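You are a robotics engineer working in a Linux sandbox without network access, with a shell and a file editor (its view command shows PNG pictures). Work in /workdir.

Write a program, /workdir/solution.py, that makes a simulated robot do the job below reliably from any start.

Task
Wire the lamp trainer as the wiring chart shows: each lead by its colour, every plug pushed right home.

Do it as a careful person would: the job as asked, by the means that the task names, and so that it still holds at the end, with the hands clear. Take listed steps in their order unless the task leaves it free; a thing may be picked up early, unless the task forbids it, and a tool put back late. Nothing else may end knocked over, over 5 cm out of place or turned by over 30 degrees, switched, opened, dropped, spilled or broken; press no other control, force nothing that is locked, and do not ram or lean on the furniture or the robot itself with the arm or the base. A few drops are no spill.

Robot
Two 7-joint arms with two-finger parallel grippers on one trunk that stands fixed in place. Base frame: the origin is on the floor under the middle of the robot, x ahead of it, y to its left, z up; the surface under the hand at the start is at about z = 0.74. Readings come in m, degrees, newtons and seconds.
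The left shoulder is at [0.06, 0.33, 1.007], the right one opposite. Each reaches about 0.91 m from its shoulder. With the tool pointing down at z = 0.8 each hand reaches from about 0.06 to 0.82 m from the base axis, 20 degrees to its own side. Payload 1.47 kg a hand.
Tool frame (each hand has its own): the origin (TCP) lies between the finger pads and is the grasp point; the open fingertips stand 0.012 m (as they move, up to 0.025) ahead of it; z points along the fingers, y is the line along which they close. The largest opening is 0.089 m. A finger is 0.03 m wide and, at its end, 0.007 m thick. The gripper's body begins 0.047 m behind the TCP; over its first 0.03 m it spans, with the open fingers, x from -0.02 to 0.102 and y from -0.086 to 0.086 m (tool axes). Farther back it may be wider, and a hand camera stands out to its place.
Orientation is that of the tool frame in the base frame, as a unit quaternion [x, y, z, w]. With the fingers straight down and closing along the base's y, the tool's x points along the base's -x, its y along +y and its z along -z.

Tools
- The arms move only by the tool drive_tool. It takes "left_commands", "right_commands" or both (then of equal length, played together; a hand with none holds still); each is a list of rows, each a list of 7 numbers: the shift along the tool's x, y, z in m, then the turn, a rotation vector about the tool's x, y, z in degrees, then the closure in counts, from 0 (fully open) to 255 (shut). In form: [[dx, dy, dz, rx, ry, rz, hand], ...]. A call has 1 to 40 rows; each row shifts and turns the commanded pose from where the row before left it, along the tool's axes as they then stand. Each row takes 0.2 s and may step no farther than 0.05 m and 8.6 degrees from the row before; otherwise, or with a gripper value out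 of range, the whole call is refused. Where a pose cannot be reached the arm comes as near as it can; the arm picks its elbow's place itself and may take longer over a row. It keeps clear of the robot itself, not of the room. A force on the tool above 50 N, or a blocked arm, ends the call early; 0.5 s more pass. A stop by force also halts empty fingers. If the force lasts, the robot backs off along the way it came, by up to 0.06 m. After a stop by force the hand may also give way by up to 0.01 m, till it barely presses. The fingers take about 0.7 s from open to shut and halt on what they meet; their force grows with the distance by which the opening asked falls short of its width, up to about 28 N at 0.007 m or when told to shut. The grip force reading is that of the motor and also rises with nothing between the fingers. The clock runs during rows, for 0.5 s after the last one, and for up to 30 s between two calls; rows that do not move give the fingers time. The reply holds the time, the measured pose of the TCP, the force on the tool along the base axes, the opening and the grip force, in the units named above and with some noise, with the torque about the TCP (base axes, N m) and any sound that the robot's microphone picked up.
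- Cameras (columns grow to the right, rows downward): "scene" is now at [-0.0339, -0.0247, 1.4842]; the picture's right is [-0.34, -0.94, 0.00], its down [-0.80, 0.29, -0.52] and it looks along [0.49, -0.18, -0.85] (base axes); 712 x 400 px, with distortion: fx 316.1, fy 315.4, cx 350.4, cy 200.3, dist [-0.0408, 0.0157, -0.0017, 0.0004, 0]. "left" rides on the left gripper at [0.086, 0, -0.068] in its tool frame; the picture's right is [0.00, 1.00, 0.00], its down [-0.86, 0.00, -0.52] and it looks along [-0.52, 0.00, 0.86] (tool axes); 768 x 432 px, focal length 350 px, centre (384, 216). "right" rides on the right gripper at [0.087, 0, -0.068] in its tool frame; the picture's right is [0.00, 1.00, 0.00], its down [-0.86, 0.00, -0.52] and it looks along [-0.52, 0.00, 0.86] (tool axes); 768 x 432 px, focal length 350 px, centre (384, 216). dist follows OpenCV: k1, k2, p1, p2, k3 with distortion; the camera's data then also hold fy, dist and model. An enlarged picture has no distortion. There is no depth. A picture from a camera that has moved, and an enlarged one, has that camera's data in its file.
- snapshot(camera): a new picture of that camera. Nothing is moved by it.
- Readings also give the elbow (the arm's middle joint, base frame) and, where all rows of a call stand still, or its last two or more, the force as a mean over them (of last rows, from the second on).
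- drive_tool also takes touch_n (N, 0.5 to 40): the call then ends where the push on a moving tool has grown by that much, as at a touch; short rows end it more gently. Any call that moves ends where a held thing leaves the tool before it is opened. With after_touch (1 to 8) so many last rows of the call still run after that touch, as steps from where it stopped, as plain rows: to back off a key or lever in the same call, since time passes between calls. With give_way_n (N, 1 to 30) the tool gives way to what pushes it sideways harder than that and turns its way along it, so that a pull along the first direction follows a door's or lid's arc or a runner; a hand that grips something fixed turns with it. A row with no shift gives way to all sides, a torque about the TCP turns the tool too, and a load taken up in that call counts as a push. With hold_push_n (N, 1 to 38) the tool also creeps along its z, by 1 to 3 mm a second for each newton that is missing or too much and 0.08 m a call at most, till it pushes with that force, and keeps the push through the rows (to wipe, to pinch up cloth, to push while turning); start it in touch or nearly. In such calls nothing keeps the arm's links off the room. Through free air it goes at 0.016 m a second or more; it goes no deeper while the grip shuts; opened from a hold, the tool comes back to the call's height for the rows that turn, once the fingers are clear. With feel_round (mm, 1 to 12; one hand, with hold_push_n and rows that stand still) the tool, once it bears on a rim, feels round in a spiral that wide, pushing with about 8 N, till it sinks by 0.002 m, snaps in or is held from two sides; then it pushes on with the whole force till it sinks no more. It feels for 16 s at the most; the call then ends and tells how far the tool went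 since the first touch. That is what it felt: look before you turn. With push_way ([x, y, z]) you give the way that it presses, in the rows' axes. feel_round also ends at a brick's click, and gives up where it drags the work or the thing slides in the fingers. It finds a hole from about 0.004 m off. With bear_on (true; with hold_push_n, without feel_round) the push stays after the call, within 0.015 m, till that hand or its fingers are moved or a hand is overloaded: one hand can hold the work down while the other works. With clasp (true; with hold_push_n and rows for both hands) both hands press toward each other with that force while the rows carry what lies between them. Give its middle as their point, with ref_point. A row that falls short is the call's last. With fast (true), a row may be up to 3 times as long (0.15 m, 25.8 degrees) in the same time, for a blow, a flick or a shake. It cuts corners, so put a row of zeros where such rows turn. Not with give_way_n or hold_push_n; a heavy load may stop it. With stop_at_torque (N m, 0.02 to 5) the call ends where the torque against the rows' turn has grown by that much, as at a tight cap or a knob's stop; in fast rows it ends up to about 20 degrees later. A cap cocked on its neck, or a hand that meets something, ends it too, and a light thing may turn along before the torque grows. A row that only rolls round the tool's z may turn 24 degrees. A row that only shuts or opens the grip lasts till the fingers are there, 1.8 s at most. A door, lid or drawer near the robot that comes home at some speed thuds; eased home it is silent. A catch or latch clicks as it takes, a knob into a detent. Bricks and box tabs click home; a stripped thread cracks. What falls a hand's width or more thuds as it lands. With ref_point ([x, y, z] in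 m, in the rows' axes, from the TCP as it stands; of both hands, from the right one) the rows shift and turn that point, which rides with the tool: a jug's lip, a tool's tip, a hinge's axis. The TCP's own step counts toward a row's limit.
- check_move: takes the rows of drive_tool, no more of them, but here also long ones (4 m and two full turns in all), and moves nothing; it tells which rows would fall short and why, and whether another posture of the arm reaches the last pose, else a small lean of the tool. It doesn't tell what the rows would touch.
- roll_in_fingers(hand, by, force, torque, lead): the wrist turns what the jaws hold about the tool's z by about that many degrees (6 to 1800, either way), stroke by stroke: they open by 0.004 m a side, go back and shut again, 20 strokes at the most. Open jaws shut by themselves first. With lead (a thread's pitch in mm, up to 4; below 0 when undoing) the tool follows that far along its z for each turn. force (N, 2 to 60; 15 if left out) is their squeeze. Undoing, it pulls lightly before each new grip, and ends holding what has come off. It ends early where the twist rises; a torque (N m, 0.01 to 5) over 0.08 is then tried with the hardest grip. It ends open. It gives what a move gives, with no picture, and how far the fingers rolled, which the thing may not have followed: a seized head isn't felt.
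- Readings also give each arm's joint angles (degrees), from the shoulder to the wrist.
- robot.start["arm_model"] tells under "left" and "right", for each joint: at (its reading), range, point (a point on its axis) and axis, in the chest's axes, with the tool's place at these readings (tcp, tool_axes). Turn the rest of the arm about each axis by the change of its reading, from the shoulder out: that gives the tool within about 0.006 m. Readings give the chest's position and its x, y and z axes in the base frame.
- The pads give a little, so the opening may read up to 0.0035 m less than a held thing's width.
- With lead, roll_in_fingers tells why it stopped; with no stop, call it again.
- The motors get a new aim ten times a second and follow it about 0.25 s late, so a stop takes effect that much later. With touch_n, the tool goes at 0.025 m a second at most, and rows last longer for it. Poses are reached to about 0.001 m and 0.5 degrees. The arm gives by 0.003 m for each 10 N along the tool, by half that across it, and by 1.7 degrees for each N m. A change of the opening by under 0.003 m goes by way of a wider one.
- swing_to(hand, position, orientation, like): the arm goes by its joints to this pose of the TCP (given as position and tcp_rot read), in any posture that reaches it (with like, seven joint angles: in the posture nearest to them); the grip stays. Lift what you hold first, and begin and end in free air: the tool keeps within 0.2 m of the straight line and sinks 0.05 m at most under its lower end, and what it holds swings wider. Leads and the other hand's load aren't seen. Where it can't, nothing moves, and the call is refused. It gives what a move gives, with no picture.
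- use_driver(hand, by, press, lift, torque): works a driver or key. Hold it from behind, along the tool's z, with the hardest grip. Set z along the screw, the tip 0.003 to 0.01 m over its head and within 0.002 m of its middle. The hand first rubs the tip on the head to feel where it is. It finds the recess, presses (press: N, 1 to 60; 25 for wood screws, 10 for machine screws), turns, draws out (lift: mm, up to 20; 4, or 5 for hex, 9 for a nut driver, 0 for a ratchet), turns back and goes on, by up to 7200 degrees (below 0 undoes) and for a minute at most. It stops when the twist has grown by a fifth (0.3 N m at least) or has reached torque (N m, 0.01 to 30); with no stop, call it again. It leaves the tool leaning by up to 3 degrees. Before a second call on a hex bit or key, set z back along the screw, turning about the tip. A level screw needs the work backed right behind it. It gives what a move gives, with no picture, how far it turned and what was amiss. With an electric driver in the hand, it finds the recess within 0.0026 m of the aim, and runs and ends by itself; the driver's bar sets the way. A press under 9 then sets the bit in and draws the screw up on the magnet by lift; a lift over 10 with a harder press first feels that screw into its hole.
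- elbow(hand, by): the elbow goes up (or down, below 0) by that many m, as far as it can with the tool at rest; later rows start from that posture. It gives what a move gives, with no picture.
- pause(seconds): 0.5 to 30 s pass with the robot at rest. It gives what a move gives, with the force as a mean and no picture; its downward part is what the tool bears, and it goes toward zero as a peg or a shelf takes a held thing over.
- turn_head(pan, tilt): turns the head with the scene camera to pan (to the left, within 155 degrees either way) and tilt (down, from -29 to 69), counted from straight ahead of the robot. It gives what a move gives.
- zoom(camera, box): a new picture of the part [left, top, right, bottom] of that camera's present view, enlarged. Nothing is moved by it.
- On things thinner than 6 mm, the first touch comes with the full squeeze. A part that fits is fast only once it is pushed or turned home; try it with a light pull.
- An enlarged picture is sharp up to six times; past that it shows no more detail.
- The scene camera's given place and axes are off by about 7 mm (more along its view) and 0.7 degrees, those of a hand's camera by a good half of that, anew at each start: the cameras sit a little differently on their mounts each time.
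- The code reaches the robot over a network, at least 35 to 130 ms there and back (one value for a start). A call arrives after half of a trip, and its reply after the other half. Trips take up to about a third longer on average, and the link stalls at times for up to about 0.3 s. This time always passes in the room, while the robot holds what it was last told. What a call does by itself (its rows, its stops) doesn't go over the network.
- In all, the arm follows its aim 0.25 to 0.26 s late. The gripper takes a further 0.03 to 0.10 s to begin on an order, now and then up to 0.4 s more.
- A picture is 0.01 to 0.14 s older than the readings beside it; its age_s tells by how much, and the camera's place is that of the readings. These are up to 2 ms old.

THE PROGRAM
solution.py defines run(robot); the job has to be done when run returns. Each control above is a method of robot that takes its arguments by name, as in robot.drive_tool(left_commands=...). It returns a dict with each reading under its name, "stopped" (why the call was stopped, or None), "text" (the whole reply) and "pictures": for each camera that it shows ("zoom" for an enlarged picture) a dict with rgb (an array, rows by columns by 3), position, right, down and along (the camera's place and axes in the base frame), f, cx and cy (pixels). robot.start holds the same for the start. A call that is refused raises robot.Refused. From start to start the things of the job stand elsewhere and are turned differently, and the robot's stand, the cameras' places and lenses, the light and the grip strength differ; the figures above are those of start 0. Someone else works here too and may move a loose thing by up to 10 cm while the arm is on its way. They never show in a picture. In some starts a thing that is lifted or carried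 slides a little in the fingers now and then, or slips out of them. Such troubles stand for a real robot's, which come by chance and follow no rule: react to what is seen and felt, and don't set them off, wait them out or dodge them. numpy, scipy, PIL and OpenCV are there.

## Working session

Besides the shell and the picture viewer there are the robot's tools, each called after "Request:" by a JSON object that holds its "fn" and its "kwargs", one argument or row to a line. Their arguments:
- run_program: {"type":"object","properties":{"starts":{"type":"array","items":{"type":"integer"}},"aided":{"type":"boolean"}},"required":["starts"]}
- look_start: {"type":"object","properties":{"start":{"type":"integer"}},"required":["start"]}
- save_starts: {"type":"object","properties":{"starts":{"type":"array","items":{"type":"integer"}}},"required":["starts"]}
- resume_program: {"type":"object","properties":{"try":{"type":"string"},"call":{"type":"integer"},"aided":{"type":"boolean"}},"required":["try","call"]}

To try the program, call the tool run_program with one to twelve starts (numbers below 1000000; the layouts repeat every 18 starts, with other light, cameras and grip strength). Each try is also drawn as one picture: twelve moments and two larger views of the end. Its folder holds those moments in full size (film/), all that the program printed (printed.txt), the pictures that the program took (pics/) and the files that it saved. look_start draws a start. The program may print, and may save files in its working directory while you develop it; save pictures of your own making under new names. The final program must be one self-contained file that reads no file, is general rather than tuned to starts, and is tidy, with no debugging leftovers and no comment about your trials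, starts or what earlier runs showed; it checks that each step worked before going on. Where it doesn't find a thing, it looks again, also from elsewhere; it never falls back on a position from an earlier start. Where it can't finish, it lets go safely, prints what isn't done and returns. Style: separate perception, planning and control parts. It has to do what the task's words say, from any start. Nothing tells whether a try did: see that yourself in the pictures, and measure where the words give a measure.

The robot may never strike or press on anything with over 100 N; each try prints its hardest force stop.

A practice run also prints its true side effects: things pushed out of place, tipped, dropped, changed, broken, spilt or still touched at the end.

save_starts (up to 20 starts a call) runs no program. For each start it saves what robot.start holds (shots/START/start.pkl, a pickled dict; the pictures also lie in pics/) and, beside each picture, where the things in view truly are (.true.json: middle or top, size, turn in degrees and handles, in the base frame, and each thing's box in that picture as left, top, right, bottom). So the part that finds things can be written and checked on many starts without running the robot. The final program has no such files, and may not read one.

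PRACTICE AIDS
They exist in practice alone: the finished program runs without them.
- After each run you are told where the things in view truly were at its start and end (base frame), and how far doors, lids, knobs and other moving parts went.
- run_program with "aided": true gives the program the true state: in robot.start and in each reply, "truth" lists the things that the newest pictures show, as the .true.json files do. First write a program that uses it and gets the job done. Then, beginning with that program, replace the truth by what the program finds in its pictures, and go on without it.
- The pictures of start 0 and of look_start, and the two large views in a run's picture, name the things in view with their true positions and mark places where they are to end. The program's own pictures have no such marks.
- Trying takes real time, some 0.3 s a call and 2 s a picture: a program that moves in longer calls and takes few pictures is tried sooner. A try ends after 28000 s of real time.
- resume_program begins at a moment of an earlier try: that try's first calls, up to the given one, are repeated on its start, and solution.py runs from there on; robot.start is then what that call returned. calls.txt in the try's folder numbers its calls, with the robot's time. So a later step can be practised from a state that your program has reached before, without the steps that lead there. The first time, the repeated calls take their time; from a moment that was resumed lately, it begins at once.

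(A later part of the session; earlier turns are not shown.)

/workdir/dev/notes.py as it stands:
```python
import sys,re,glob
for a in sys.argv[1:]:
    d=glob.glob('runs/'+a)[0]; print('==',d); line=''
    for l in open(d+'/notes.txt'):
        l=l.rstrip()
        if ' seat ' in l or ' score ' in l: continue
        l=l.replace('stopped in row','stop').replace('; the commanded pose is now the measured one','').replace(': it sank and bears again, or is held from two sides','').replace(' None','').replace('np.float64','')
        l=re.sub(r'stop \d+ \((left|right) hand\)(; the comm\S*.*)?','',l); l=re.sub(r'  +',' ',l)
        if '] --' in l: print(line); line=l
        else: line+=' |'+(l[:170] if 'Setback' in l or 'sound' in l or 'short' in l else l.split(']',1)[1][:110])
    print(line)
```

```bash
cd /workdir && ls && python3 dev/notes.py 016_start22 | head -150
```

```text
dev
pics
py
runs
shots
solution.py
src
src_v1
src_v2
start0
tmp
== runs/016_start22

[34] -- plug in green 6 left ([164, 184], 88, 0.97) [88.0, 12.0, 0.0] t 46.3 | look green [0.3 0.4] 0 0.72 | down [-0. 0.2 -0.5] | slide 0.8 0.0122 | push 6 True [ 0.2 -0.4 0.2] 
[50] -- move blue 5 left ([237, 42], 82, 1.0) ([243, 87], 82, 1.0) [32.0, 33.0, 0.0] t 75.8 | look blue [1.5 0.4] 1 0.75 | down [ 0.3 -0.3 -0.5] |[55] Setback: the grip on the blue plug is 0.0294 m wide.
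[63] -- move blue 5 left ([53, 120], 115, 0.51) ([68, 160], 115, 1.0) [95.0, 20.0, 0.0] t 98.1 |[64] sound ['move', 'pick', 'move_plug'] ['heard: thud, thud'] | look blue [ 11.1 -10.6] -27 0.13 |[65] Setback: the blue plug is not where it was seen.
[69] -- look for blue 5 left t 109.5
[78] -- plug in black 4 left ([238, 285], 87, 0.98) [87.0, 12.0, 0.0] t 123.4 | look black [ 1.8 -0.6] 0 0.76 | down [ 0.1 0.4 -0.1] | slide -0.5 0.0122 | push 4 True [ 0.4 -0.4 0.1] 
[95] -- plug in yellow 2 left ([240, 224], 85, 1.0) [85.0, 12.0, 0.0] t 153.6 | look yellow [-0. 0.4] 1 0.86 | down [0.3 0.4 0. ] | slide 0.5 0.012 | push 2 True [ 0.7 -0.5 -0.5] 
[111] -- plug in yellow 7 right ([-172, 249], -104, 1.0) [-104.0, 12.0, 0.0] t 180.1 | look yellow [ 1. -0.6] 0 0.88 | down [ 0.8 0.6 -0.4] | slide -0.2 0.0118 | push 7 True [ 0.5 -1.3 0.1] ; the com
[127] -- look for blue 8 left t 209.5
[137] -- plug in green 9 right ([-323, 174], -75, 0.99) [-75.0, 12.0, 0.0] t 222.5 | look green [ 0.8 -0.6] -2 0.74 | down [ 0.1 -0.6 0.1] | slide 0.0 0.0118 | push 9 True [ 0.7 -0.5 -0. ] ; the com
[154] -- plug in black 10 right ([-222, 308], -104, 0.9) [-104.0, 12.0, 0.0] t 251.7 | look black [ 0. -0.4] -5 0.57 | down [-0.2 0.6 -0.4] | slide -0.7 0.0121 | push 10 True [ 0.6 -0.8 -0. ] ; the com
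[171] -- lay anew red 1 right ([-321, 239], -105, 0.99) ([-62, 250], -126, 1.0) [-105.0, 12.0, 0.0] t 279.9 | look red [ 2. -1.6] -3 0.85 | down [ 0.2 -1.1 0.5] | slide 0.5 0.0118 | push 1 True [ 0.8 -0.5 -0. ] ; the com
[192] -- plug in red 3 right ([-42, 248], -83, 1.0) [-83.0, 12.0, 0.0] t 337.1 | look red [-0. -1.1] -2 0.86 | down [-0.2 -0.3 0. ] | slide 0.0 0.0121 | push 3 True [ 0.5 -0.4 0.4] ; the com
[209] -- look for blue 5 left t 369.6
[218] -- look for blue 8 left t 383.3 | Not done: the blue lead is not in socket 5; the blue lead is not in socket 8.
```

```bash
cd /workdir && cat src/a_head.py src/c_plan.py
```

```text
"""Wires the lamp trainer as its wiring chart shows.

Perception finds the socket row, reads the chart and finds the plugs.  Planning
picks the next plug, hand and path so that no lead gets tied into another.
Control moves the arms and checks each step.  Lengths are in m, angles in degrees.
"""

import copy
import itertools
from collections import Counter
from dataclasses import dataclass, replace

import cv2
import numpy as np
from scipy import ndimage
from scipy.optimize import least_squares
from scipy.spatial import cKDTree
from scipy.spatial.transform import Rotation

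# ------------------------------------------------------------------ the things

COLOURS = ("red", "yellow", "green", "blue", "black")
SIDES = {"left": 1, "right": -1}
UP = np.array([0.0, 0.0, 1.0])
ROUGH_TABLE = 0.74

SOCKETS = tuple(range(1, 11))
RED_SOCKETS = (1, 3, 5, 7)
SOCKET_PITCH = 0.051
SOCKET_HEIGHT = 0.045
SOCKET_RADIUS = 0.008
TRAINER_HALF_WIDTH = 0.265
TRAINER_DEPTH = 0.102
TRAINER_HEIGHT = 0.134
LAMP_LATERAL = -0.153

# Places along a plug's axis, counted from its middle toward the pin.
PLUG_TAIL, PLUG_SEAM, PLUG_FACE, PLUG_TIP = -0.027, -0.018, 0.011, 0.027
PLUG_RADIUS = 0.006
NECK_RADIUS = 0.004
PIN_RADIUS = 0.002
PLUG_PROFILE = ((PLUG_FACE, 0.005), (0.010, PLUG_RADIUS), (-0.015, PLUG_RADIUS), (-0.019, NECK_RADIUS))
CABLE_RADIUS = 0.002
CABLE_LENGTH = 0.41


def direction(heading):
    return np.array([np.cos(np.radians(heading)), np.sin(np.radians(heading)), 0.0])


def heading_of(vector):
    return float(np.degrees(np.arctan2(vector[1], vector[0])))


def wrap(angle):
    return (angle + 180.0) % 360.0 - 180.0


def unit(vector):
    return vector / np.linalg.norm(vector, axis=-1, keepdims=True)


def span(reach, step):
    return np.arange(-reach, reach + step / 2, step)


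def socket_lateral(number):
    return SOCKET_PITCH * (5.5 - number)


@dataclass(frozen=True)
class Panel:
    """The trainer's front: the middle of its socket row and the heading into it."""

    centre: np.ndarray
    heading: float

    @property
    def axes(self):
        """Rows: to the left along the panel, out of the panel, up."""
        return np.array([direction(self.heading + 90), -direction(self.heading), UP])

    @property
    def table(self):
        return self.centre[2] - SOCKET_HEIGHT

    def point(self, lateral, out=0.0, up=0.0):
        return self.centre + np.stack(np.broadcast_arrays(lateral, out, up), -1) @ self.axes

    def on_table(self, lateral, out, height=PLUG_RADIUS):
        return self.point(lateral, out, height - SOCKET_HEIGHT)

    def socket(self, number):
        return self.point(socket_lateral(number))

    def local(self, points):
        return (np.asarray(points) - self.centre) @ self.axes.T


@dataclass(frozen=True)
class Plug:
    """A loose plug: its middle and the heading of its pin."""

    colour: str
    centre: np.ndarray
    heading: float
    score: float = 1.0

    def point(self, along, across=0.0):
        along, across = np.broadcast_arrays(along, across)
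        return (self.centre + along[..., None] * direction(self.heading)
                + across[..., None] * direction(self.heading + 90))

    def local(self, points):
        """How far these points lie along and across the plug."""
        offsets = np.asarray(points) - self.centre
        return offsets @ direction(self.heading), offsets @ direction(self.heading + 90)

    def same_as(self, other):
        return self.colour == other.colour and np.linalg.norm(self.centre - other.centre) < 0.02


# -------------------------------------------------------------------- planning

FINGER_REACH = 0.0254       # from the TCP to the fingertips, near shut
FINGER_HALF_WIDTH = 0.015
FINGER_THICKNESS = 0.007
FIRM_TILT = 12.0            # keeps the gripper's body off the panel with the plug level
STICK_OUT = 0.005           # of the plug's face beyond the fingers
CARRY_HEIGHT = 0.085        # of a carried plug over the table
FIRM_OPENING = 0.021
HOVER = 0.06                # of the hand over its grasp, for a close look
HANG_PITCH = 30.0           # of a held plug while its lead hangs
HANG_OFFSET = 0.075         # of the hanging cable behind the held plug's face
SHOULDER = np.array([0.06, 0.33])
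CALIBRATION_STANCES = ((0.0, 0.17, 0.10, 0, 25, 0), (0.03, 0.13, 0.08, 40, 8, 0), (0.0, 0.11, 0.10, 10, -10, -18),
                       (-0.03, 0.12, 0.07, -30, 15, 15), (0.05, 0.07, 0.045, 0, 12, 0))


@dataclass(frozen=True)
class Pose:
    """A hand's pose.  With tilt the fingers point along the heading; with roll the hand leans to its right."""

    position: np.ndarray
    heading: float
    tilt: float = 0.0
    roll: float = 0.0

    DOWN = np.diag([-1.0, 1.0, -1.0])

    @property
    def rotation(self):
        return Rotation.from_euler("ZXY", [self.heading, self.roll, -self.tilt], degrees=True).as_matrix() @ self.DOWN

    @classmethod
    def from_reading(cls, position, quaternion, near_heading):
        turn = Rotation.from_matrix(Rotation.from_quat(quaternion).as_matrix() @ cls.DOWN)
        heading, roll, tilt = turn.as_euler("ZXY", degrees=True)
        return cls(np.array(position, float), near_heading + wrap(heading - near_heading), -tilt, roll)

    def shifted(self, shift):
        return replace(self, position=self.position + shift)

    def at_height(self, z):
        return replace(self, position=np.r_[self.position[:2], z])

    def to_base(self, points):
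        return self.position + np.asarray(points) @ self.rotation.T

    def to_tool(self, points):
        return (np.asarray(points) - self.position) @ self.rotation

    def moved_with(self, before, after):
        """The pose that stands to the plug after as this one stands to the plug before."""
        turn = wrap(after.heading - before.heading)
        offset = Rotation.from_euler("z", turn, degrees=True).apply(self.position - before.centre)
        return replace(self, position=after.centre + offset, heading=self.heading + turn)

    def blend(self, other, share):
        mine, theirs = (np.r_[pose.position, pose.heading, pose.tilt, pose.roll] for pose in (self, other))
        mixed = mine + share * (theirs - mine)
        return Pose(mixed[:3], *mixed[3:])

    def steps_to(self, other, stride, turn):
        angle = abs(other.heading - self.heading) + np.hypot(other.tilt - self.tilt, other.roll - self.roll)
        count = int(max(np.linalg.norm(other.position - self.position) / stride, angle / turn)) + 1
        return [self.blend(other, (index + 1) / count) for index in range(count)]


@dataclass(frozen=True)
class Hold:
    """How a plug sits in the fingers: its face in the tool frame, and the tilt at which it is level."""

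    face: np.ndarray
    tilt: float

    @property
    def axis(self):
        return np.array([-np.cos(np.radians(self.tilt)), 0.0, np.sin(np.radians(self.tilt))])

    def pose_for(self, face, heading, roll=0.0, pitch=0.0):
        """The hand's pose that puts the plug's face there."""
        pose = Pose(np.zeros(3), heading, self.tilt + pitch, roll)
        return pose.shifted(face - pose.to_base(self.face))


@dataclass(frozen=True)
class Grasp:
    plug: Plug
    pose: Pose
    opening: float
    width: float = 2 * PLUG_RADIUS

    def on(self, plug):
        return replace(self, plug=plug, pose=self.pose.moved_with(self.plug, plug))

    @property
    def style(self):
        return self.plug.colour, self.pose.tilt, self.pose.roll, self.opening

    @property
    def hold(self):
        return Hold(self.pose.to_tool(self.plug.point(PLUG_FACE)) * (1, 0, 1), self.pose.tilt)


@dataclass(frozen=True)
class Step:
    """One trip of a hand, for the sake of a socket.

    The plug is taken by the grasp, or without one from the source socket.  The
    place is where it is put down, or where the other end of its lead is to land.
    """

    kind: str
    colour: str
    socket: int
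    side: str
    grasp: Grasp = None
    source: int = None
    place: Plug = None

    @property
    def key(self):
        return self.kind, self.colour, self.socket


def hand_heading(side, heading):
    """The heading as this hand gets to it: by turning outward from straight ahead."""
    sign = SIDES[side]
    return sign * ((sign * heading + 50.0) % 360.0 - 50.0)


def park_pose(side):
    return Pose(np.array([0.33, 0.40 * SIDES[side], 1.05]), 40.0 * SIDES[side])


def gripper_points(opening):
    """Points all over the outside of the gripper and its camera, in the tool frame."""
    half = opening / 2
    sections = [(FINGER_REACH, -0.015, 0.015, half + FINGER_THICKNESS), (0.003, -0.015, 0.015, half + 0.016),
                (-0.02, -0.02, 0.02, half + 0.034), (-0.04, -0.02, 0.02, half + 0.051),
                (-0.075, -0.02, 0.02, half + 0.051), (-0.1, -0.02, 0.02, 0.052), (-0.12, -0.02, 0.02, 0.052),
                (-0.085, -0.038, 0.038, 0.015), (-0.12, -0.038, 0.038, 0.015),
                (-0.047, 0.05, 0.102, 0.03), (-0.09, 0.05, 0.105, 0.03)]
    return np.array([(x, y, z) for z, back, front, width in sections
                     for x in np.linspace(back, front, 3) for y in np.linspace(-width, width, 5)])


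def clearance(panel, plugged, grasp):
    """The gripper's distance from the trainer, its lamp and the plugs in it, on its way down to a grasp."""
    points = panel.local(grasp.pose.to_base(gripper_points(grasp.opening)))
    points = np.concatenate([points + UP * rise for rise in np.linspace(0, HOVER, 4)])
    boxes = [((0.0, 0.002 - TRAINER_DEPTH / 2, TRAINER_HEIGHT / 2 - SOCKET_HEIGHT),
              (TRAINER_HALF_WIDTH, TRAINER_DEPTH / 2, TRAINER_HEIGHT / 2)),
             ((LAMP_LATERAL, 0.008, 0.05), (0.01, 0.009, 0.01))]
    boxes += [((socket_lateral(number), 0.022, 0.0), (0.01, 0.022, 0.012)) for number in plugged]
    return min(np.linalg.norm(np.maximum(np.abs(points - middle) - half, 0), axis=1).min() for middle, half in boxes)


def shoulder_distance(points):
    """How far points are from the upright through the nearer shoulder; close to it the arm meets the trunk."""
    return np.hypot(points[..., 0] - SHOULDER[0], np.abs(points[..., 1]) - SHOULDER[1])


def grounded(pose, opening, plug, gap):
    """The pose raised or lowered till the fingertips are this far above the table under a plug."""
    return pose.shifted(UP * (plug.centre[2] - PLUG_RADIUS + gap - pose.to_base(gripper_points(opening))[:, 2].min()))


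def firm_grasp(side, plug):
    """The grasp for plugging in: along the plug, with its face just ahead of the fingers."""
    pose = Pose(np.zeros(3), hand_heading(side, plug.heading), FIRM_TILT)
    corner = pose.to_base([-FINGER_HALF_WIDTH, 0.0, FINGER_REACH])
    pose = pose.shifted(plug.point(PLUG_FACE - STICK_OUT) - corner)
    return Grasp(plug, grounded(pose, FIRM_OPENING, plug, 0.001), FIRM_OPENING)


FIRM_HOLD = firm_grasp("left", Plug("", np.zeros(3), 0.0)).hold
DEEP_HOLD = Hold(np.array([-0.0225, 0.0, 0.0245]), FIRM_TILT + 7.0)     # takes in a plug that droops in its socket


def slant_grasps(side, plug):
    """Yields grasps that do for moving a plug, by its body or its pin, each with how awkward it is."""
    for back, skew, tilt, roll, along in itertools.product((0, 180), (0, -20, 20, -35, 35, -50, 50), (0, 20, 33),
                                                           (0, -8, 8, -13, 13), (-0.003, 0.004, -0.01, 0.029)):
        by_pin = along > PLUG_FACE
        width = 2 * (PIN_RADIUS if by_pin else PLUG_RADIUS)
        opening = width + 0.008 + 0.0004 * abs(skew)
        bite = PLUG_RADIUS - (opening / 2 + FINGER_THICKNESS) * np.sin(np.radians(abs(roll)))
        if bite < 0.002 + 0.00002 * tilt or (by_pin and (skew or tilt)):
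            continue
        pose = Pose(np.zeros(3), hand_heading(side, plug.heading + back + skew), tilt, roll)
        pinch = pose.to_base([FINGER_HALF_WIDTH * tilt / 45, 0.0, FINGER_REACH - 0.002])
        pose = grounded(pose.shifted(plug.point(along) - pinch), opening, plug, 0.0 if roll else 0.001)
        awkward = abs(pose.heading) / 12 + abs(skew) + 0.3 * tilt + 2.5 * abs(roll) + 1500 * abs(along + 0.003)
        yield awkward, Grasp(plug, pose, opening, width)


def socket_roll(side, number):
    """The hand leans away from the lamp, and toward its own side where it reaches far across."""
    beside = socket_lateral(number) - LAMP_LATERAL
    if abs(beside) < 0.04:
        return -18.0 * np.sign(beside)
    return -18.0 * SIDES[side] if abs(beside) > 0.11 and SIDES[side] * socket_lateral(number) < -0.1 else 0.0


def socket_pose(panel, hold, side, number, out, up=0.0):
    """The hand's pose with the plug's face this far in front of a socket."""
    return hold.pose_for(panel.point(socket_lateral(number), out, up), panel.heading, socket_roll(side, number))


def rocking_path(panel, hold, start):
    """Rocks a plug about its face, up and down and to both sides, never leaning the gripper nearer to the panel."""
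    face = start.to_base(hold.face) + UP * 0.001
    swings = ((9.0, 0.0), (4.0, 5.0), (4.0, -5.0), (FIRM_TILT - hold.tilt, 0.0), (0.0, 0.0))
    return [hold.pose_for(face, panel.heading + turn, start.roll, pitch) for pitch, turn in swings]


def turning_pose(panel, start):
    """The pose over a grasp at which the hand may turn without touching the trainer."""
    lifted = start.at_height(max(start.position[2], panel.table + CARRY_HEIGHT + FINGER_REACH))
    return lifted.shifted(panel.axes[1] * max(0.0, 0.1 - panel.local(lifted.position)[1]))


def approach_path(panel, hold, side, number):
    """Down to a stand-off in front of a socket."""
    rise = CARRY_HEIGHT - SOCKET_HEIGHT
    return [socket_pose(panel, hold, side, number, out, up) for out, up in ((0.07, rise), (0.036, rise), (0.036, 0.0))]


def carry_path(panel, hold, side, start, number):
    turning = turning_pose(panel, start)
    return [start.at_height(turning.position[2]), turning] + approach_path(panel, hold, side, number)


def draw_out_paths(panel, hold, side, start, number, landing):
    """One path draws a lead out from under the others till it hangs free; one lays it from the landing to the socket."""
    def pose(place, height, turn, pitch):
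        return hold.pose_for(panel.on_table(*place, height), panel.heading + turn, pitch=pitch)

    lifted = start.shifted(UP * 0.05)
    lateral, out, _ = panel.local(lifted.position)
    sign = SIDES[side]
    outside = sign * max(sign * lateral + 0.04, 0.24) if sign * lateral > 0.1 else lateral
    hanging = CABLE_LENGTH + 0.115
    drawing = [lifted, hold.pose_for(panel.on_table(outside, max(out, 0.11), 0.16), start.heading, pitch=10.0),
               pose((outside, 0.12), hanging, 30.0 * sign, HANG_PITCH)]
    touch_down = panel.local(landing.point(PLUG_TIP))[:2] - (0.0, HANG_OFFSET)
    way = (socket_lateral(number), 0.07) - touch_down
    laying = [pose(touch_down, hanging, 0.0, HANG_PITCH)]
    for angle in np.radians([5.0, 25.0, 45.0, 65.0]):
        laying.append(pose(touch_down + way * np.sin(angle) ** 1.3, 0.04 + (CABLE_LENGTH + 0.02) * np.cos(angle),
                           0.0, HANG_PITCH * np.cos(angle)))
    return drawing, laying + approach_path(panel, hold, side, number)


def calibration_pose(panel, side, lateral, out, up, turn, tilt, roll):
    """A pose that shows the socket row to a hand's camera."""
    sign = SIDES[side]
    heading = panel.heading + sign * turn
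    return Pose(panel.point(sign * lateral, 0.0, up) - out * direction(heading), heading, tilt, sign * roll)


class Planner:
    """Proposes steps for the table as it lies now, the best first.

    The left ends go in from right to left, then the right ends from left to right:
    so no cable comes to lie on a plug that is still to be taken.  A lead that would
    have to cross back over the others waits, and is then drawn out from under them.
    """

    def __init__(self, wiring, plugged, table, loose, failed_styles, reaches):
        self.wiring, self.plugged, self.table, self.loose = wiring, plugged, table, loose
        self.failed_styles, self.reaches = failed_styles, reaches
        self.panel = table.panel
        self.cables = {colour: table.lead_points(colour) for colour in COLOURS}

    def steps(self):
        middle = max(low for low, _ in self.wiring.values())
        early = [(numbers, colour) for colour, numbers in self.wiring.items() if numbers[1] > middle]
        late = [colour for colour, numbers in self.wiring.items() if numbers[1] < middle]
        ends = sorted(((low, colour) for (low, _), colour in early), reverse=True)
        ends += sorted((high, colour) for (_, high), colour in early)
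        yield from self.steps_for([(number, colour) for number, colour in ends if number not in self.plugged])
        for colour in late:
            if len(self.empty(colour)) == 2:
                yield from self.layings(colour)
            yield from self.steps_for([(number, colour) for number in self.empty(colour)])

    def empty(self, colour):
        return [number for number in self.wiring[colour] if number not in self.plugged]

    def plug_for(self, colour, number):
        """The loose plug that belongs in this socket, or None unless all of its lead's are in sight."""
        plugs = sorted(self.loose[colour], key=lambda plug: -self.panel.local(plug.centre)[0])
        return plugs[self.empty(colour).index(number)] if len(plugs) == len(self.empty(colour)) else None

    def steps_for(self, ends):
        for number, colour in ends:
            plug = self.plug_for(colour, number)
            if plug is None:
                yield Step("look for", colour, number, "left")
            else:
                yield from self.pluggings(plug, number, tidy=True)
                yield from self.moves(plug, number)
            if len(self.empty(colour)) == 2 and (plug is None or self.panel.local(plug.centre)[1] < 0.07):
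                yield from self.layings(colour)
        for number, colour in ends:
            yield from self.layings(colour)
            if self.plug_for(colour, number) is not None:
                yield from self.pluggings(self.plug_for(colour, number), number, tidy=False)

    @staticmethod
    def hands_for(plug):
        """The hand on the plug's side first, unless it would have to turn much farther."""
        return sorted(SIDES, key=lambda side: abs(hand_heading(side, plug.heading)) - 300 * SIDES[side] * plug.centre[1])

    def obstacles(self, plug, own_reach=0.0):
        """Points on top of all that lies on the table, without this plug and its cable within own_reach."""
        own = self.cables[plug.colour]
        along, across = plug.local(own)
        own = own[(np.hypot(along, across) > own_reach) & ((np.abs(across) > 0.01) | (np.abs(along + 0.01) > 0.035))]
        parts = [own] + [points for colour, points in self.cables.items() if colour != plug.colour]
        for other in itertools.chain(*self.loose.values()):
            if not other.same_as(plug):
                body = other.point(np.arange(-0.018, PLUG_FACE, 0.002)[:, None], span(0.004, 0.002)[None, :])
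                pin = other.point(np.arange(PLUG_FACE, PLUG_TIP + 0.002, 0.001)[:, None], span(0.001, 0.002)[None, :])
                parts += [body.reshape(-1, 3) + UP * PLUG_RADIUS, pin.reshape(-1, 3) + UP * CABLE_RADIUS]
        points = np.concatenate(parts)
        along, across = plug.local(points)
        return points[(np.abs(across) > 0.008) | (np.abs(along + 0.004) > 0.016)]

    @staticmethod
    def under_fingers(grasp, obstacles):
        """How many of the obstacles' points the fingers would come down on or sweep."""
        x, y, z = grasp.pose.to_tool(obstacles).T
        return int(np.sum((np.abs(x) < FINGER_HALF_WIDTH + 0.001) & (z < FINGER_REACH)
                          & (np.abs(y) < grasp.opening / 2 + FINGER_THICKNESS + 0.001)))

    def has_room(self, grasp, margin=0.002):
        """Whether the gripper keeps off the trainer and above whatever stands beside it."""
        body = gripper_points(grasp.opening)
        points = grasp.pose.to_base(body[body[:, 2] < 0])
        lateral, out, up = self.panel.local(points).T
        low = (up + SOCKET_HEIGHT < 0.065) & (np.abs(lateral) > TRAINER_HALF_WIDTH + 0.08) & (out < 0.15)
        return (self.table.inset(points)[low] > 0).all() and clearance(self.panel, self.plugged, grasp) > margin

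    def firm_grasps(self, plug, tidy=True):
        """Yields the hands that have room for a firm grasp; with tidy, only where nothing lies at the plug."""
        obstacles = self.obstacles(plug)
        along, across = plug.local(obstacles)
        crossing = np.sum((np.abs(along) < PLUG_TIP - 0.004) & (np.abs(across) < 0.012))
        for side in self.hands_for(plug):
            grasp = firm_grasp(side, plug)
            if self.has_room(grasp, 0.003) and not (tidy and max(crossing, self.under_fingers(grasp, obstacles)) > 4):
                yield side, grasp

    def reaches_from(self, side, start, path):
        return self.reaches(side, [start.shifted(UP * 0.14), start] + path)

    def beyond(self, hold, side, number):
        """A pose past a socket: an arm that reaches it is not stretched out when it pushes the plug home."""
        return socket_pose(self.panel, hold, side, number, -0.025, 0.02)

    def pluggings(self, plug, number, tidy):
        for side, grasp in self.firm_grasps(plug, tidy):
            path = carry_path(self.panel, grasp.hold, side, grasp.pose, number)
            if self.reaches_from(side, grasp.pose, path + [self.beyond(grasp.hold, side, number)]):
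                yield Step("plug in" if tidy else "fish out", plug.colour, number, side, grasp)
                return

    def roominess(self, plugs, obstacles):
        """Per plug, the least distance of its body from the obstacles, the table's edge and the arms' bases."""
        points = np.array([plug.point(np.array([-0.02, 0.0, 0.02])) for plug in plugs])
        distances = cKDTree(obstacles[:, :2]).query(points[..., :2])[0] if len(obstacles) else np.inf
        return np.minimum(distances, np.minimum(self.table.inset(points) - 0.015, shoulder_distance(points) - 0.16)).min(axis=1)

    def free_places(self, plug):
        """Yields places nearby where a plug could be taken firmly, even if its cable turns it back; the best first."""
        places = [Plug(plug.colour, plug.point(along, across), wrap(plug.heading + turn))
                  for along in span(0.12, 0.015) for across in span(0.12, 0.015) for turn in span(75, 25)]
        for number in set(self.wiring[plug.colour]) & set(self.plugged):
            tether = self.panel.point(socket_lateral(number), PLUG_FACE - PLUG_TAIL)
            longest = max(CABLE_LENGTH - 0.04, np.linalg.norm(plug.point(PLUG_TAIL) - tether))
            places = [place for place in places if np.linalg.norm(place.point(PLUG_TAIL) - tether) <= longest]
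        rooms = self.roominess(places, self.obstacles(plug, own_reach=0.06))
        costs = [np.linalg.norm(place.centre - plug.centre) + 0.0006 * abs(wrap(place.heading - plug.heading))
                 + 0.5 * max(0.0, -plug.local(place.centre)[0]) + 10 * max(0.0, 0.028 - room)
                 for place, room in zip(places, rooms)]
        for index in np.argsort(costs):
            place = places[index]
            if rooms[index] > 0 and np.linalg.norm(place.centre - plug.centre) > 0.025:
                sprung = replace(place, heading=plug.heading + wrap(place.heading - plug.heading) / 4)
                if all(self.has_room(firm_grasp(self.hands_for(lie)[0], lie), 0.015) for lie in (place, sprung)):
                    yield place

    def moves(self, plug, number):
        """Proposes to move a plug that is hard to take to a better place."""
        places = list(itertools.islice(self.free_places(plug), 12))
        obstacles = self.obstacles(plug)
        obstacles = obstacles[np.linalg.norm(obstacles - plug.centre, axis=1) < 0.06]
        for side in self.hands_for(plug):
            rated = [(awkward + 8 * self.under_fingers(grasp, obstacles) + 60 * self.failed_styles[grasp.style], grasp)
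                     for awkward, grasp in slant_grasps(side, plug)]
            grasps = (grasp for _, grasp in sorted(rated, key=lambda pair: pair[0])
                      if shoulder_distance(grasp.pose.to_base([0.0, 0.0, -0.2])) > 0.18 and self.has_room(grasp))
            for grasp in itertools.islice(grasps, 0, 30, 3):
                place = next((place for place in places if self.has_room(grasp.on(place), 0.004)), None)
                if place is not None and self.reaches_from(side, grasp.pose, [grasp.on(place).pose]):
                    yield Step("move", plug.colour, number, side, grasp, place=place)
                    return

    def landings(self, colour):
        """For each of a lead's sockets, the best place for the far plug to land; the better socket first."""
        obstacles = np.concatenate([points for other, points in self.cables.items() if other != colour])
        best = []
        for number in self.wiring[colour]:
            tether = self.panel.on_table(socket_lateral(number), PLUG_FACE - PLUG_TAIL)
            places = [Plug(colour, tether + reach * direction(heading), wrap(heading))
                      for reach in (0.36, 0.34, 0.32, 0.3) for heading in self.panel.heading + 180 + span(72, 3)]
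            merits = np.minimum(self.roominess(places, obstacles), self.roominess(places, []) - 0.015)
            merits = np.minimum(merits, 0.04) - 0.00005 * np.arange(len(places))
            best.append((merits.max(), number, places[np.argmax(merits)]))
        return [(number, place) for _, number, place in sorted(best, key=lambda option: -option[0])]

    def layings(self, colour):
        """Proposes to draw a lead out by either end, and to lay it down again on top of the others."""
        plugs = sorted(self.loose[colour], key=lambda plug: -abs(self.panel.local(plug.centre)[0] + SOCKET_PITCH / 2))
        landings = self.landings(colour)
        if len(self.empty(colour)) == 2:
            for plug, number in zip(plugs, self.wiring[colour]):
                grasps = list(self.firm_grasps(plug))
                for side, grasp in grasps:
                    yield from self.first_laying(side, colour, grasp, None, landings)
                if not grasps:
                    yield from self.moves(plug, number)
            for plug, number in zip(plugs, self.wiring[colour]):
                yield from self.moves(plug, number)
        for number in set(self.wiring[colour]) & set(self.plugged):
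            for side in sorted(SIDES, key=lambda side: -SIDES[side] * socket_lateral(number)):
                yield from self.first_laying(side, colour, None, number, landings)

    def first_laying(self, side, colour, grasp, source, landings):
        hold = grasp.hold if grasp else FIRM_HOLD
        start = grasp.pose if grasp else socket_pose(self.panel, hold, side, source, 0.036)
        for number, landing in landings:
            drawing, laying = draw_out_paths(self.panel, hold, side, start, number, landing)
            if self.reaches_from(side, start, drawing + laying + [self.beyond(hold, side, number)]):
                yield Step("lay anew", colour, number, side, grasp, source, landing)
                return
```

```bash
cd /workdir && cat src/d_ctl.py src/e_job.py
```

```text
# --------------------------------------------------------------------- control

SHUT = 255
PARK_JOINTS = (35.0, -48.0, -25.0, 135.0, -18.0, 87.0, -125.0)
HAND_CAMERA = np.array([0.0865, 0.0, -0.0678])
HAND_CAMERA_AXES = np.array([[0.0, 1.0, 0.0], [-0.856, 0.0, -0.517], [-0.517, 0.0, 0.856]])


class Setback(Exception):
    """A step did not work; the job goes on from a new look at the table."""


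class Arm:
    """Moves one hand through poses and keeps its latest readings."""

    def __init__(self, robot, side):
        self.robot, self.side = robot, side
        self.reply = robot.start
        self.grip = 0
        self.aim = park_pose(side)
        self.aim = self.pose

    def reading(self, name):
        return self.reply[f"{self.side}_{name}"]

    @property
    def pose(self):
        return Pose.from_reading(self.reading("position"), self.reading("tcp_rot"), self.aim.heading)

    def holds(self, width=2 * PLUG_RADIUS):
        return self.grip == SHUT and abs(self.reading("width") - width) < 0.003

    @property
    def is_empty(self):
        return self.grip != SHUT or self.reading("width") < 0.001

    def heard(self, sound):
        return any("heard" in line and sound in line for line in self.reply["text"].splitlines())

    def rows(self, path, stride, turn):
        rows, before = [], self.aim
        for goal in path:
            for pose in before.steps_to(goal, stride, turn):
                twist = Rotation.from_matrix(before.rotation.T @ pose.rotation).as_rotvec(degrees=True)
                rows.append([*map(float, before.to_tool(pose.position)), *map(float, twist), self.grip])
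                before = pose
        return rows

    def still(self, count):
        return [[0.0] * 6 + [self.grip]] * count

    def drive(self, rows, **options):
        for first in range(0, len(rows), 40):
            self.reply = self.robot.drive_tool(**{f"{self.side}_commands": rows[first:first + 40]}, **options)
            if self.reply["stopped"]:
                break
        return self.reply["stopped"]

    def is_at(self, pose, distance, angle):
        turn = np.degrees(Rotation.from_matrix(self.pose.rotation.T @ pose.rotation).magnitude())
        return np.linalg.norm(self.pose.position - pose.position) < distance and turn < angle

    def follow(self, path, stride=0.04, rest=0, **options):
        """Goes through the poses; tells whether the hand got to the last one."""
        goal = path[-1]
        for _ in range(2):
            stopped = self.drive(self.rows(path, stride, 8.4) + self.still(rest), **options)
            self.aim, path = goal, [goal]
            arrived = not stopped and self.is_at(goal, 0.006, 2.5)
            if not arrived or (rest and not self.is_at(goal, 0.0018, 0.8)):
                self.aim = self.pose
            if arrived or stopped or not self.is_at(goal, 0.04, 8.0):
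                break
        return arrived

    def move(self, *path, **options):
        if not self.follow(path, **options):
            raise Setback(f"the {self.side} hand was held up: {self.reply['stopped'] or 'out of reach'}")

    def place(self, pose, tolerance=0.0006):
        """Goes to a pose close by and trims what error is left."""
        self.move(pose, stride=0.012, rest=3)
        for _ in range(3):
            error = pose.position - self.pose.position
            if np.abs(error).max() <= tolerance:
                break
            self.move(replace(pose, position=self.aim.position + np.where(np.abs(error) > tolerance, error, 0.0)), rest=2)

    def lower(self, pose):
        """Goes down gently; tells how far above the pose the hand came to rest."""
        aim = self.aim.shifted(pose.position - self.pose.position)
        for _ in range(2):
            self.follow([replace(pose, position=aim.position)], touch_n=5, rest=2)
            above = self.pose.position[2] - pose.position[2]
            if self.reply["stopped"] or above < 0.001:
                break
            aim = self.aim.shifted(-UP * above)
        return above

    def can_follow(self, path):
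        try:
            reply = self.robot.check_move(**{f"{self.side}_commands": self.rows(path, 0.4, 50.0)})
        except self.robot.Refused:
            return False
        return "fall short" not in reply["text"]

    def set_opening(self, opening):
        """Sets the opening for the moves to come."""
        self.grip = int(round(245 - opening / 0.000392))

    def release(self):
        self.set_opening(FIRM_OPENING + 0.003)
        self.drive(self.still(2))

    def shut(self):
        self.grip = SHUT
        self.drive(self.still(2))

    def push(self, way, force, path=(), **options):
        """Presses along a way given in the tool's axes while it goes through the poses; tells whether a plug snapped in."""
        rows = self.still(2) + self.rows(path, 0.01, 1.6) + self.still(2)
        self.drive(rows, hold_push_n=force, push_way=[float(part) for part in way], **options)
        self.aim = self.pose
        return self.heard("snap")

    def retreat(self):
        """Draws the fingers back along their length."""
        self.follow([self.aim.shifted(self.aim.rotation @ [0.0, 0.0, -0.05])], stride=0.02)

    def park(self):
        """Goes up and aside, out of the head camera's view, and into the usual posture."""
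        goal = park_pose(self.side)
        if not self.is_at(goal, 0.01, 5.0):
            self.follow([self.aim.at_height(max(self.aim.position[2], 0.93)), goal], stride=0.049, rest=1)
        if np.abs(np.array(self.reading("joint angles")) - PARK_JOINTS).max() > 25 or not self.is_at(goal, 0.01, 5.0):
            try:
                self.reply = self.robot.swing_to(hand=self.side, position=goal.position.tolist(), like=list(PARK_JOINTS),
                                                 orientation=Rotation.from_matrix(goal.rotation).as_quat().tolist())
            except self.robot.Refused:
                return
            self.aim = goal
            self.aim = self.pose


class Eyes:
    """Takes pictures of given places.  A hand camera's place is taken from the hand's reading, which is the truer."""

    def __init__(self, robot):
        self.robot = robot
        self.scene = robot.start["pictures"]["scene"]

    def turn_head(self, pan, tilt):
        self.robot.turn_head(pan=pan, tilt=tilt)
        self.scene = self.robot.snapshot(camera="scene")["pictures"]["scene"]

    def zoom(self, camera, view, points):
        """An enlarged picture of the part of the view that holds these points."""
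        size = np.array(view.rgb.shape[1::-1], float)
        pixels = np.clip(view.project(points).reshape(-1, 2), 0, size)
        extent = size * np.clip(np.max(np.ptp(pixels, axis=0) / size), 1 / 6, 0.995)
        corner = np.clip((pixels.min(axis=0) + pixels.max(axis=0) - extent) / 2, 0.1, size - extent - 0.1)
        return self.robot.zoom(camera=camera, box=[*map(float, corner), *map(float, corner + extent)])["pictures"]["zoom"]

    def scene_zoom(self, points):
        return self.zoom("scene", View(self.scene), points)

    def hand_picture(self, arm):
        return {**self.robot.snapshot(camera=arm.side)["pictures"][arm.side], "position": arm.pose.to_base(HAND_CAMERA)}

    def hand_zoom(self, arm, points):
        position = arm.pose.to_base(HAND_CAMERA)
        axes = dict(zip(("right", "down", "along"), HAND_CAMERA_AXES @ arm.pose.rotation.T))
        whole = View({**self.robot.start["pictures"][arm.side], **axes, "position": position})
        return {**self.zoom(arm.side, whole, points), "position": position}


def box_corners(middle, half):
    return middle + half * np.array(list(itertools.product((-1, 1), repeat=3)))


class Job:
    """Carries the work out, one plug at a time, looking before and after each step."""

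    MOST_STEPS = 70
    PLUG_FITS = 0.45

    def __init__(self, robot):
        self.arms = {side: Arm(robot, side) for side in SIDES}
        self.eyes = Eyes(robot)
        self.calibration = None
        self.tracker = None
        self.wiring = None
        self.plugged = {}           # socket: colour
        self.doubtful = set()       # sockets whose plug was not heard to go home
        self.gaps = {}              # socket: how far its plug is seen to stand off
        self.close_looks = []       # what the hands' cameras saw since a lead was last moved
        self.put_back = None        # where the held plug goes if its step fails
        self.tries = Counter()
        self.failed_styles = Counter()

    @property
    def panel(self):
        return self.calibration.panel

    # ----- looking

    def find_trainer(self):
        for pan, tilt in ((0.0, 50.0), (-20.0, 52.0), (20.0, 52.0), (0.0, 40.0)):
            self.eyes.turn_head(pan, tilt)
            bench = box_corners(np.array([0.5, 0.0, ROUGH_TABLE + 0.05]), [0.18, 0.42, 0.05])
            panel = find_panel(View(self.eyes.scene_zoom(bench)))
            if panel is not None:
                self.calibration = Calibration(panel)
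                if self.calibration.add("scene", self.eyes.scene_zoom(panel.point([[-0.28], [0.28]], 0.0, [-0.05, 0.05])), 0.008) >= 6:
                    return
        raise Setback("the trainer's sockets were not found")

    def find_wiring(self):
        for half_width, top in ((0.35, 0.3), (0.25, 0.25), (0.5, 0.35)):
            chart = self.panel.point([[-half_width], [half_width]], -0.25, [0.0, top])
            self.wiring = self.wiring or read_chart(self.eyes.scene_zoom(chart)["rgb"])
            if self.wiring:
                return
        for arm in self.arms.values():
            arm.follow([Pose(self.panel.point(0.0, 0.08, 0.26), self.panel.heading, 35.0)], rest=3)
            self.wiring = read_chart(np.ascontiguousarray(self.eyes.hand_picture(arm)["rgb"][::-1, ::-1]))
            arm.park()
            if self.wiring:
                return
        raise Setback("the wiring chart could not be read")

    def calibrate(self, arm):
        """Shows the sockets to a hand's camera; tells whether it saw enough of them."""
        found = 0
        for stance in CALIBRATION_STANCES:
            if arm.follow([calibration_pose(self.panel, arm.side, *stance)], stride=0.049, rest=3):
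                found += self.calibration.add(arm.side, self.eyes.hand_picture(arm), 0.008 if found > 2 else 0.022)
        arm.park()
        return found >= 6

    def table_picture(self):
        return self.eyes.scene_zoom(self.panel.on_table([[-0.46], [0.38]], [-0.1, 0.34]))

    def measure_trainer(self):
        """Finds the trainer and measures its place with all cameras; it must not move meanwhile."""
        for _ in range(3):
            self.find_trainer()
            before = self.table_picture()
            if all(self.calibrate(arm) for arm in self.arms.values()):
                self.tracker = Tracker(self.calibration.view("scene", before), self.panel)
                if self.tracker.likeness(self.calibration.view("scene", self.table_picture()), self.panel) > 0.9:
                    return
            print("Setback: the cameras do not agree on the trainer's place.")
        raise Setback("the trainer's place could not be measured")

    def check_sockets(self):
        """Sees how far each plug stands off its socket, and forgets those that have come out."""
        self.gaps = {}
        for half in (SOCKETS[:5], SOCKETS[5:]):
            if set(half) & set(self.plugged):
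                corners = self.panel.point(socket_lateral(np.array([[half[0] - 0.5], [half[-1] + 0.5]])), [0.0, 0.05])
                view = self.calibration.view("scene", self.eyes.scene_zoom(corners))
                for number in set(half) & set(self.plugged):
                    gap = seat_gap(view, self.panel, number, self.plugged[number])
                    note('seat', number, gap and round(gap * 1000, 2))
                    if gap is None:
                        del self.plugged[number]
                        self.doubtful.discard(number)
                    else:
                        self.gaps[number] = gap

    def survey(self):
        """A planner for the table as the head camera, and any close looks, show it."""
        view = self.calibration.view("scene", self.table_picture())
        note('track', self, view)
        self.calibration.panel = self.tracker.follow(view, self.panel)
        self.check_sockets()
        table = TableMap(view, self.panel, (-0.5, 0.42), (-0.12, 0.42))
        loose = {}
        for colour, numbers in self.wiring.items():
            plugs = [plug for plug in self.close_looks if plug.colour == colour and plug.score > self.PLUG_FITS]
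            plugs += [plug for plug in table.plugs(colour) if not any(plug.same_as(seen) for seen in self.close_looks)]
            loose[colour] = plugs[:len(set(numbers) - set(self.plugged))]
        return Planner(self.wiring, self.plugged, table, loose, self.failed_styles,
                       lambda side, path: self.arms[side].can_follow(path))

    def remember(self, plug):
        self.close_looks = [seen for seen in self.close_looks if not seen.same_as(plug)] + [plug]

    def look_for(self, colour):
        """Looks down on the table with each hand's camera."""
        for side, arm in self.arms.items():
            lateral = 0.16 * SIDES[side] - 0.03
            if arm.follow([Pose(self.panel.on_table(lateral, 0.17, 0.25), self.panel.heading, -20.0)], rest=3):
                view = self.calibration.view(side, self.eyes.hand_picture(arm))
                for plug in TableMap(view, self.panel, (lateral - 0.3, lateral + 0.3), (-0.1, 0.4)).plugs(colour):
                    self.remember(plug)
            arm.park()

    def look_closely(self, arm, plug):
        picture = self.eyes.hand_zoom(arm, box_corners(plug.centre, [0.04, 0.04, 0.0]))
        seen = locate_plug(self.calibration.view(arm.side, picture), plug)
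        note('look', plug.colour, (1000 * np.array(plug.local(seen.centre))).round(1), round(wrap(seen.heading - plug.heading)), round(seen.score, 2))
        self.remember(replace(plug, score=0.0))
        if seen.score <= self.PLUG_FITS:
            raise Setback(f"the {plug.colour} plug is not where it was seen")
        self.remember(seen)
        return seen

    def slide(self, arm, hold, colour):
        centre = arm.pose.to_base(hold.face - PLUG_FACE * hold.axis)
        view = self.calibration.view(arm.side, self.eyes.hand_zoom(arm, box_corners(centre, 0.025)))
        return slide_in_fingers(view, colour, centre, arm.pose.rotation @ hold.axis)

    # ----- taking and putting down

    def pick(self, arm, grasp):
        """Takes a plug from the table; gives the grasp as it turned out."""
        arm.set_opening(grasp.opening)
        arm.move(grasp.pose.shifted(UP * 0.14), grasp.pose.shifted(UP * HOVER), stride=0.049, rest=4)
        seen = self.look_closely(arm, grasp.plug)
        if abs(wrap(seen.heading - grasp.plug.heading)) > 15 or clearance(self.panel, self.plugged, grasp.on(seen)) < 0.001:
            raise Setback(f"the {seen.colour} plug lies otherwise than it seemed")
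        grasp = grasp.on(seen)
        arm.place(grasp.pose.shifted(UP * 0.018), tolerance=0.001)
        if arm.lower(grasp.pose) > 0.0035:
            raise Setback(f"something lies under the fingers at the {seen.colour} plug")
        note('down', (1000 * (arm.pose.position - grasp.pose.position)).round(1), arm.reply['stopped'] and 'touch')
        self.close_looks, self.put_back = [], arm.aim
        arm.shut()
        if not arm.holds(grasp.width):
            raise Setback(f"the grip on the {seen.colour} plug is {arm.reading('width')} m wide")
        return replace(grasp, pose=arm.pose)

    def take_in_socket(self, arm, hold, number):
        """Grips a plug that sits in its socket."""
        out = max(self.gaps.get(number, 0.0), 0.0) + 0.001
        arm.set_opening(FIRM_OPENING + 0.003)
        arm.move(socket_pose(self.panel, hold, arm.side, number, 0.07, 0.1), stride=0.049)
        pose = socket_pose(self.panel, hold, arm.side, number, out)
        arm.place(pose.shifted(pose.rotation @ [0.0, 0.0, -0.03]))
        if arm.lower(pose) > 0.004:
            raise Setback(f"something is in the way at socket {number}")
        self.close_looks, self.put_back = [], None
        arm.shut()
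        if not arm.holds():
            raise Setback(f"no plug was gripped at socket {number}")

    def put_down(self, arm, pose):
        arm.move(pose.shifted(UP * 0.012), stride=0.02)
        arm.lower(pose)
        arm.release()
        self.put_back = None

    def let_go(self, arm):
        """After a setback: puts a held plug back on the table and frees the fingers."""
        if self.put_back is not None and not arm.is_empty:
            off_panel = arm.aim.shifted(self.panel.axes[1] * max(0.0, 0.06 - self.panel.local(arm.aim.position)[1]))
            over = turning_pose(self.panel, self.put_back)
            if arm.follow([off_panel, turning_pose(self.panel, off_panel), over, self.put_back.at_height(over.position[2]),
                           self.put_back.shifted(UP * 0.012)], stride=0.03):
                arm.lower(self.put_back)
        if arm.grip == SHUT:
            arm.release()
        self.put_back = None
        arm.retreat()

    # ----- the steps

    def move_plug(self, arm, step):
        grasp = self.pick(arm, step.grasp)
        arm.move(arm.aim.shifted(UP * 0.012), stride=0.012)
        self.put_down(arm, grasp.on(step.place).pose)
        arm.retreat()

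    def stand_off(self, arm, hold):
        return self.panel.local(arm.pose.to_base(hold.face))[1]

    def rock_home(self, arm, hold):
        """Works in a plug that sits askew in its socket, and eases the push off again."""
        snapped = arm.push(hold.axis, 13.0, rocking_path(self.panel, hold, arm.aim))
        note('rock', snapped, round(1000 * self.stand_off(arm, hold), 1), arm.reading('force'), arm.reading('width'), arm.reply['stopped'])
        return arm.push(hold.axis, 1.0) or snapped

    def insert(self, arm, hold, step):
        """From the stand-off into the socket, and lets go there."""
        slide = self.slide(arm, hold, step.colour)
        note('slide', round(slide * 1000, 1), arm.reading('width'))
        if abs(slide) > 0.0035 or not arm.holds():
            raise Setback(f"the {step.colour} plug has slid in the fingers")
        arm.place(socket_pose(self.panel, hold, arm.side, step.socket, PLUG_TIP - PLUG_FACE + 0.007))
        snapped = arm.push(hold.axis, 15.0, feel_round=5.0)
        note('push', step.socket, snapped, (1000 * (self.panel.local(arm.pose.to_base(hold.face)) - (socket_lateral(step.socket), 0, 0))).round(1), (arm.reply['stopped'] or '')[:90])
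        if not snapped and self.stand_off(arm, hold) < 0.011:
            snapped = self.rock_home(arm, hold)
        if not snapped and self.stand_off(arm, hold) > 0.007:
            raise Setback(f"the {step.colour} plug did not go into socket {step.socket}")
        self.plugged[step.socket] = step.colour
        if not snapped:
            self.doubtful.add(step.socket)
        self.put_back = None
        arm.release()
        arm.retreat()

    def plug_in(self, arm, step):
        hold = self.pick(arm, step.grasp).hold
        arm.move(*carry_path(self.panel, hold, arm.side, arm.aim, step.socket), stride=0.03, rest=3)
        self.insert(arm, hold, step)

    def lay_anew(self, arm, step):
        if step.grasp is None:
            hold = FIRM_HOLD
            self.take_in_socket(arm, hold, step.source)
            del self.plugged[step.source]
            self.put_back = firm_grasp(arm.side, Plug(step.colour, self.panel.on_table(socket_lateral(step.source), 0.12),
                                                      self.panel.heading + 45 * SIDES[arm.side])).pose
            arm.move(arm.aim.shifted(self.panel.axes[1] * 0.035), stride=0.007)
        else:
            hold = self.pick(arm, step.grasp).hold
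        drawing, laying = draw_out_paths(self.panel, hold, arm.side, arm.aim, step.socket, step.place)
        arm.move(*drawing[:-1], stride=0.02)
        arm.move(drawing[-1], touch_n=4)
        arm.move(laying[0], stride=0.02, rest=10)
        arm.move(*laying[1:], stride=0.025, rest=3)
        self.insert(arm, hold, step)

    def press_home(self, arm, step):
        self.take_in_socket(arm, DEEP_HOLD, step.socket)
        self.rock_home(arm, DEEP_HOLD)
        self.doubtful.discard(step.socket)
        arm.release()
        arm.retreat()

    # ----- the whole

    def not_home(self):
        return [number for number in sorted(self.plugged) if number in self.doubtful or self.gaps.get(number, 0.0) > 0.0009]

    def next_step(self):
        """The best step that has not been tried too often; when all have, they get another chance."""
        planner = self.survey()
        presses = [Step("press home", self.plugged[number], number, "left" if socket_lateral(number) > 0 else "right")
                   for number in self.not_home()]
        for patience in (3, 6):
            for step in itertools.chain(presses, planner.steps()):
                if self.tries[step.key] < (patience // 3 if step.kind == "look for" else patience):
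                    return step
        return None

    def work(self):
        for arm in self.arms.values():
            arm.set_opening(FIRM_OPENING)
            arm.park()
        self.measure_trainer()
        self.find_wiring()
        actions = {"plug in": self.plug_in, "fish out": self.plug_in, "move": self.move_plug, "lay anew": self.lay_anew,
                   "press home": self.press_home, "look for": lambda arm, step: self.look_for(step.colour)}
        for _ in range(self.MOST_STEPS):
            step = self.next_step()
            if step is None:
                break
            self.tries[step.key] += 1
            note('--', step, self)
            arm = self.arms[step.side]
            try:
                actions[step.kind](arm, step)
            except Setback as trouble:
                print(f"Setback: {trouble}.")
                if step.grasp is not None:
                    self.failed_styles[step.grasp.style] += 1
                self.let_go(arm)
            arm.park()

    def report(self):
        undone = [f"the {colour} lead is not in socket {number}" for colour, numbers in (self.wiring or {}).items()
                  for number in numbers if number not in self.plugged]
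        undone += [f"the plug in socket {number} may not be right home" for number in self.not_home()]
        if self.wiring is None:
            undone = ["no lead is plugged in"]
        print(f"Not done: {'; '.join(undone)}." if undone else "Wired as the chart shows.")


def run(robot):
    job = Job(robot)
    try:
        job.work()
    except (Setback, robot.Refused) as trouble:
        print(f"Giving up: {trouble}.")
        for arm in job.arms.values():
            if arm.grip == SHUT:
                job.let_go(arm)
            arm.park()
    job.report()
```

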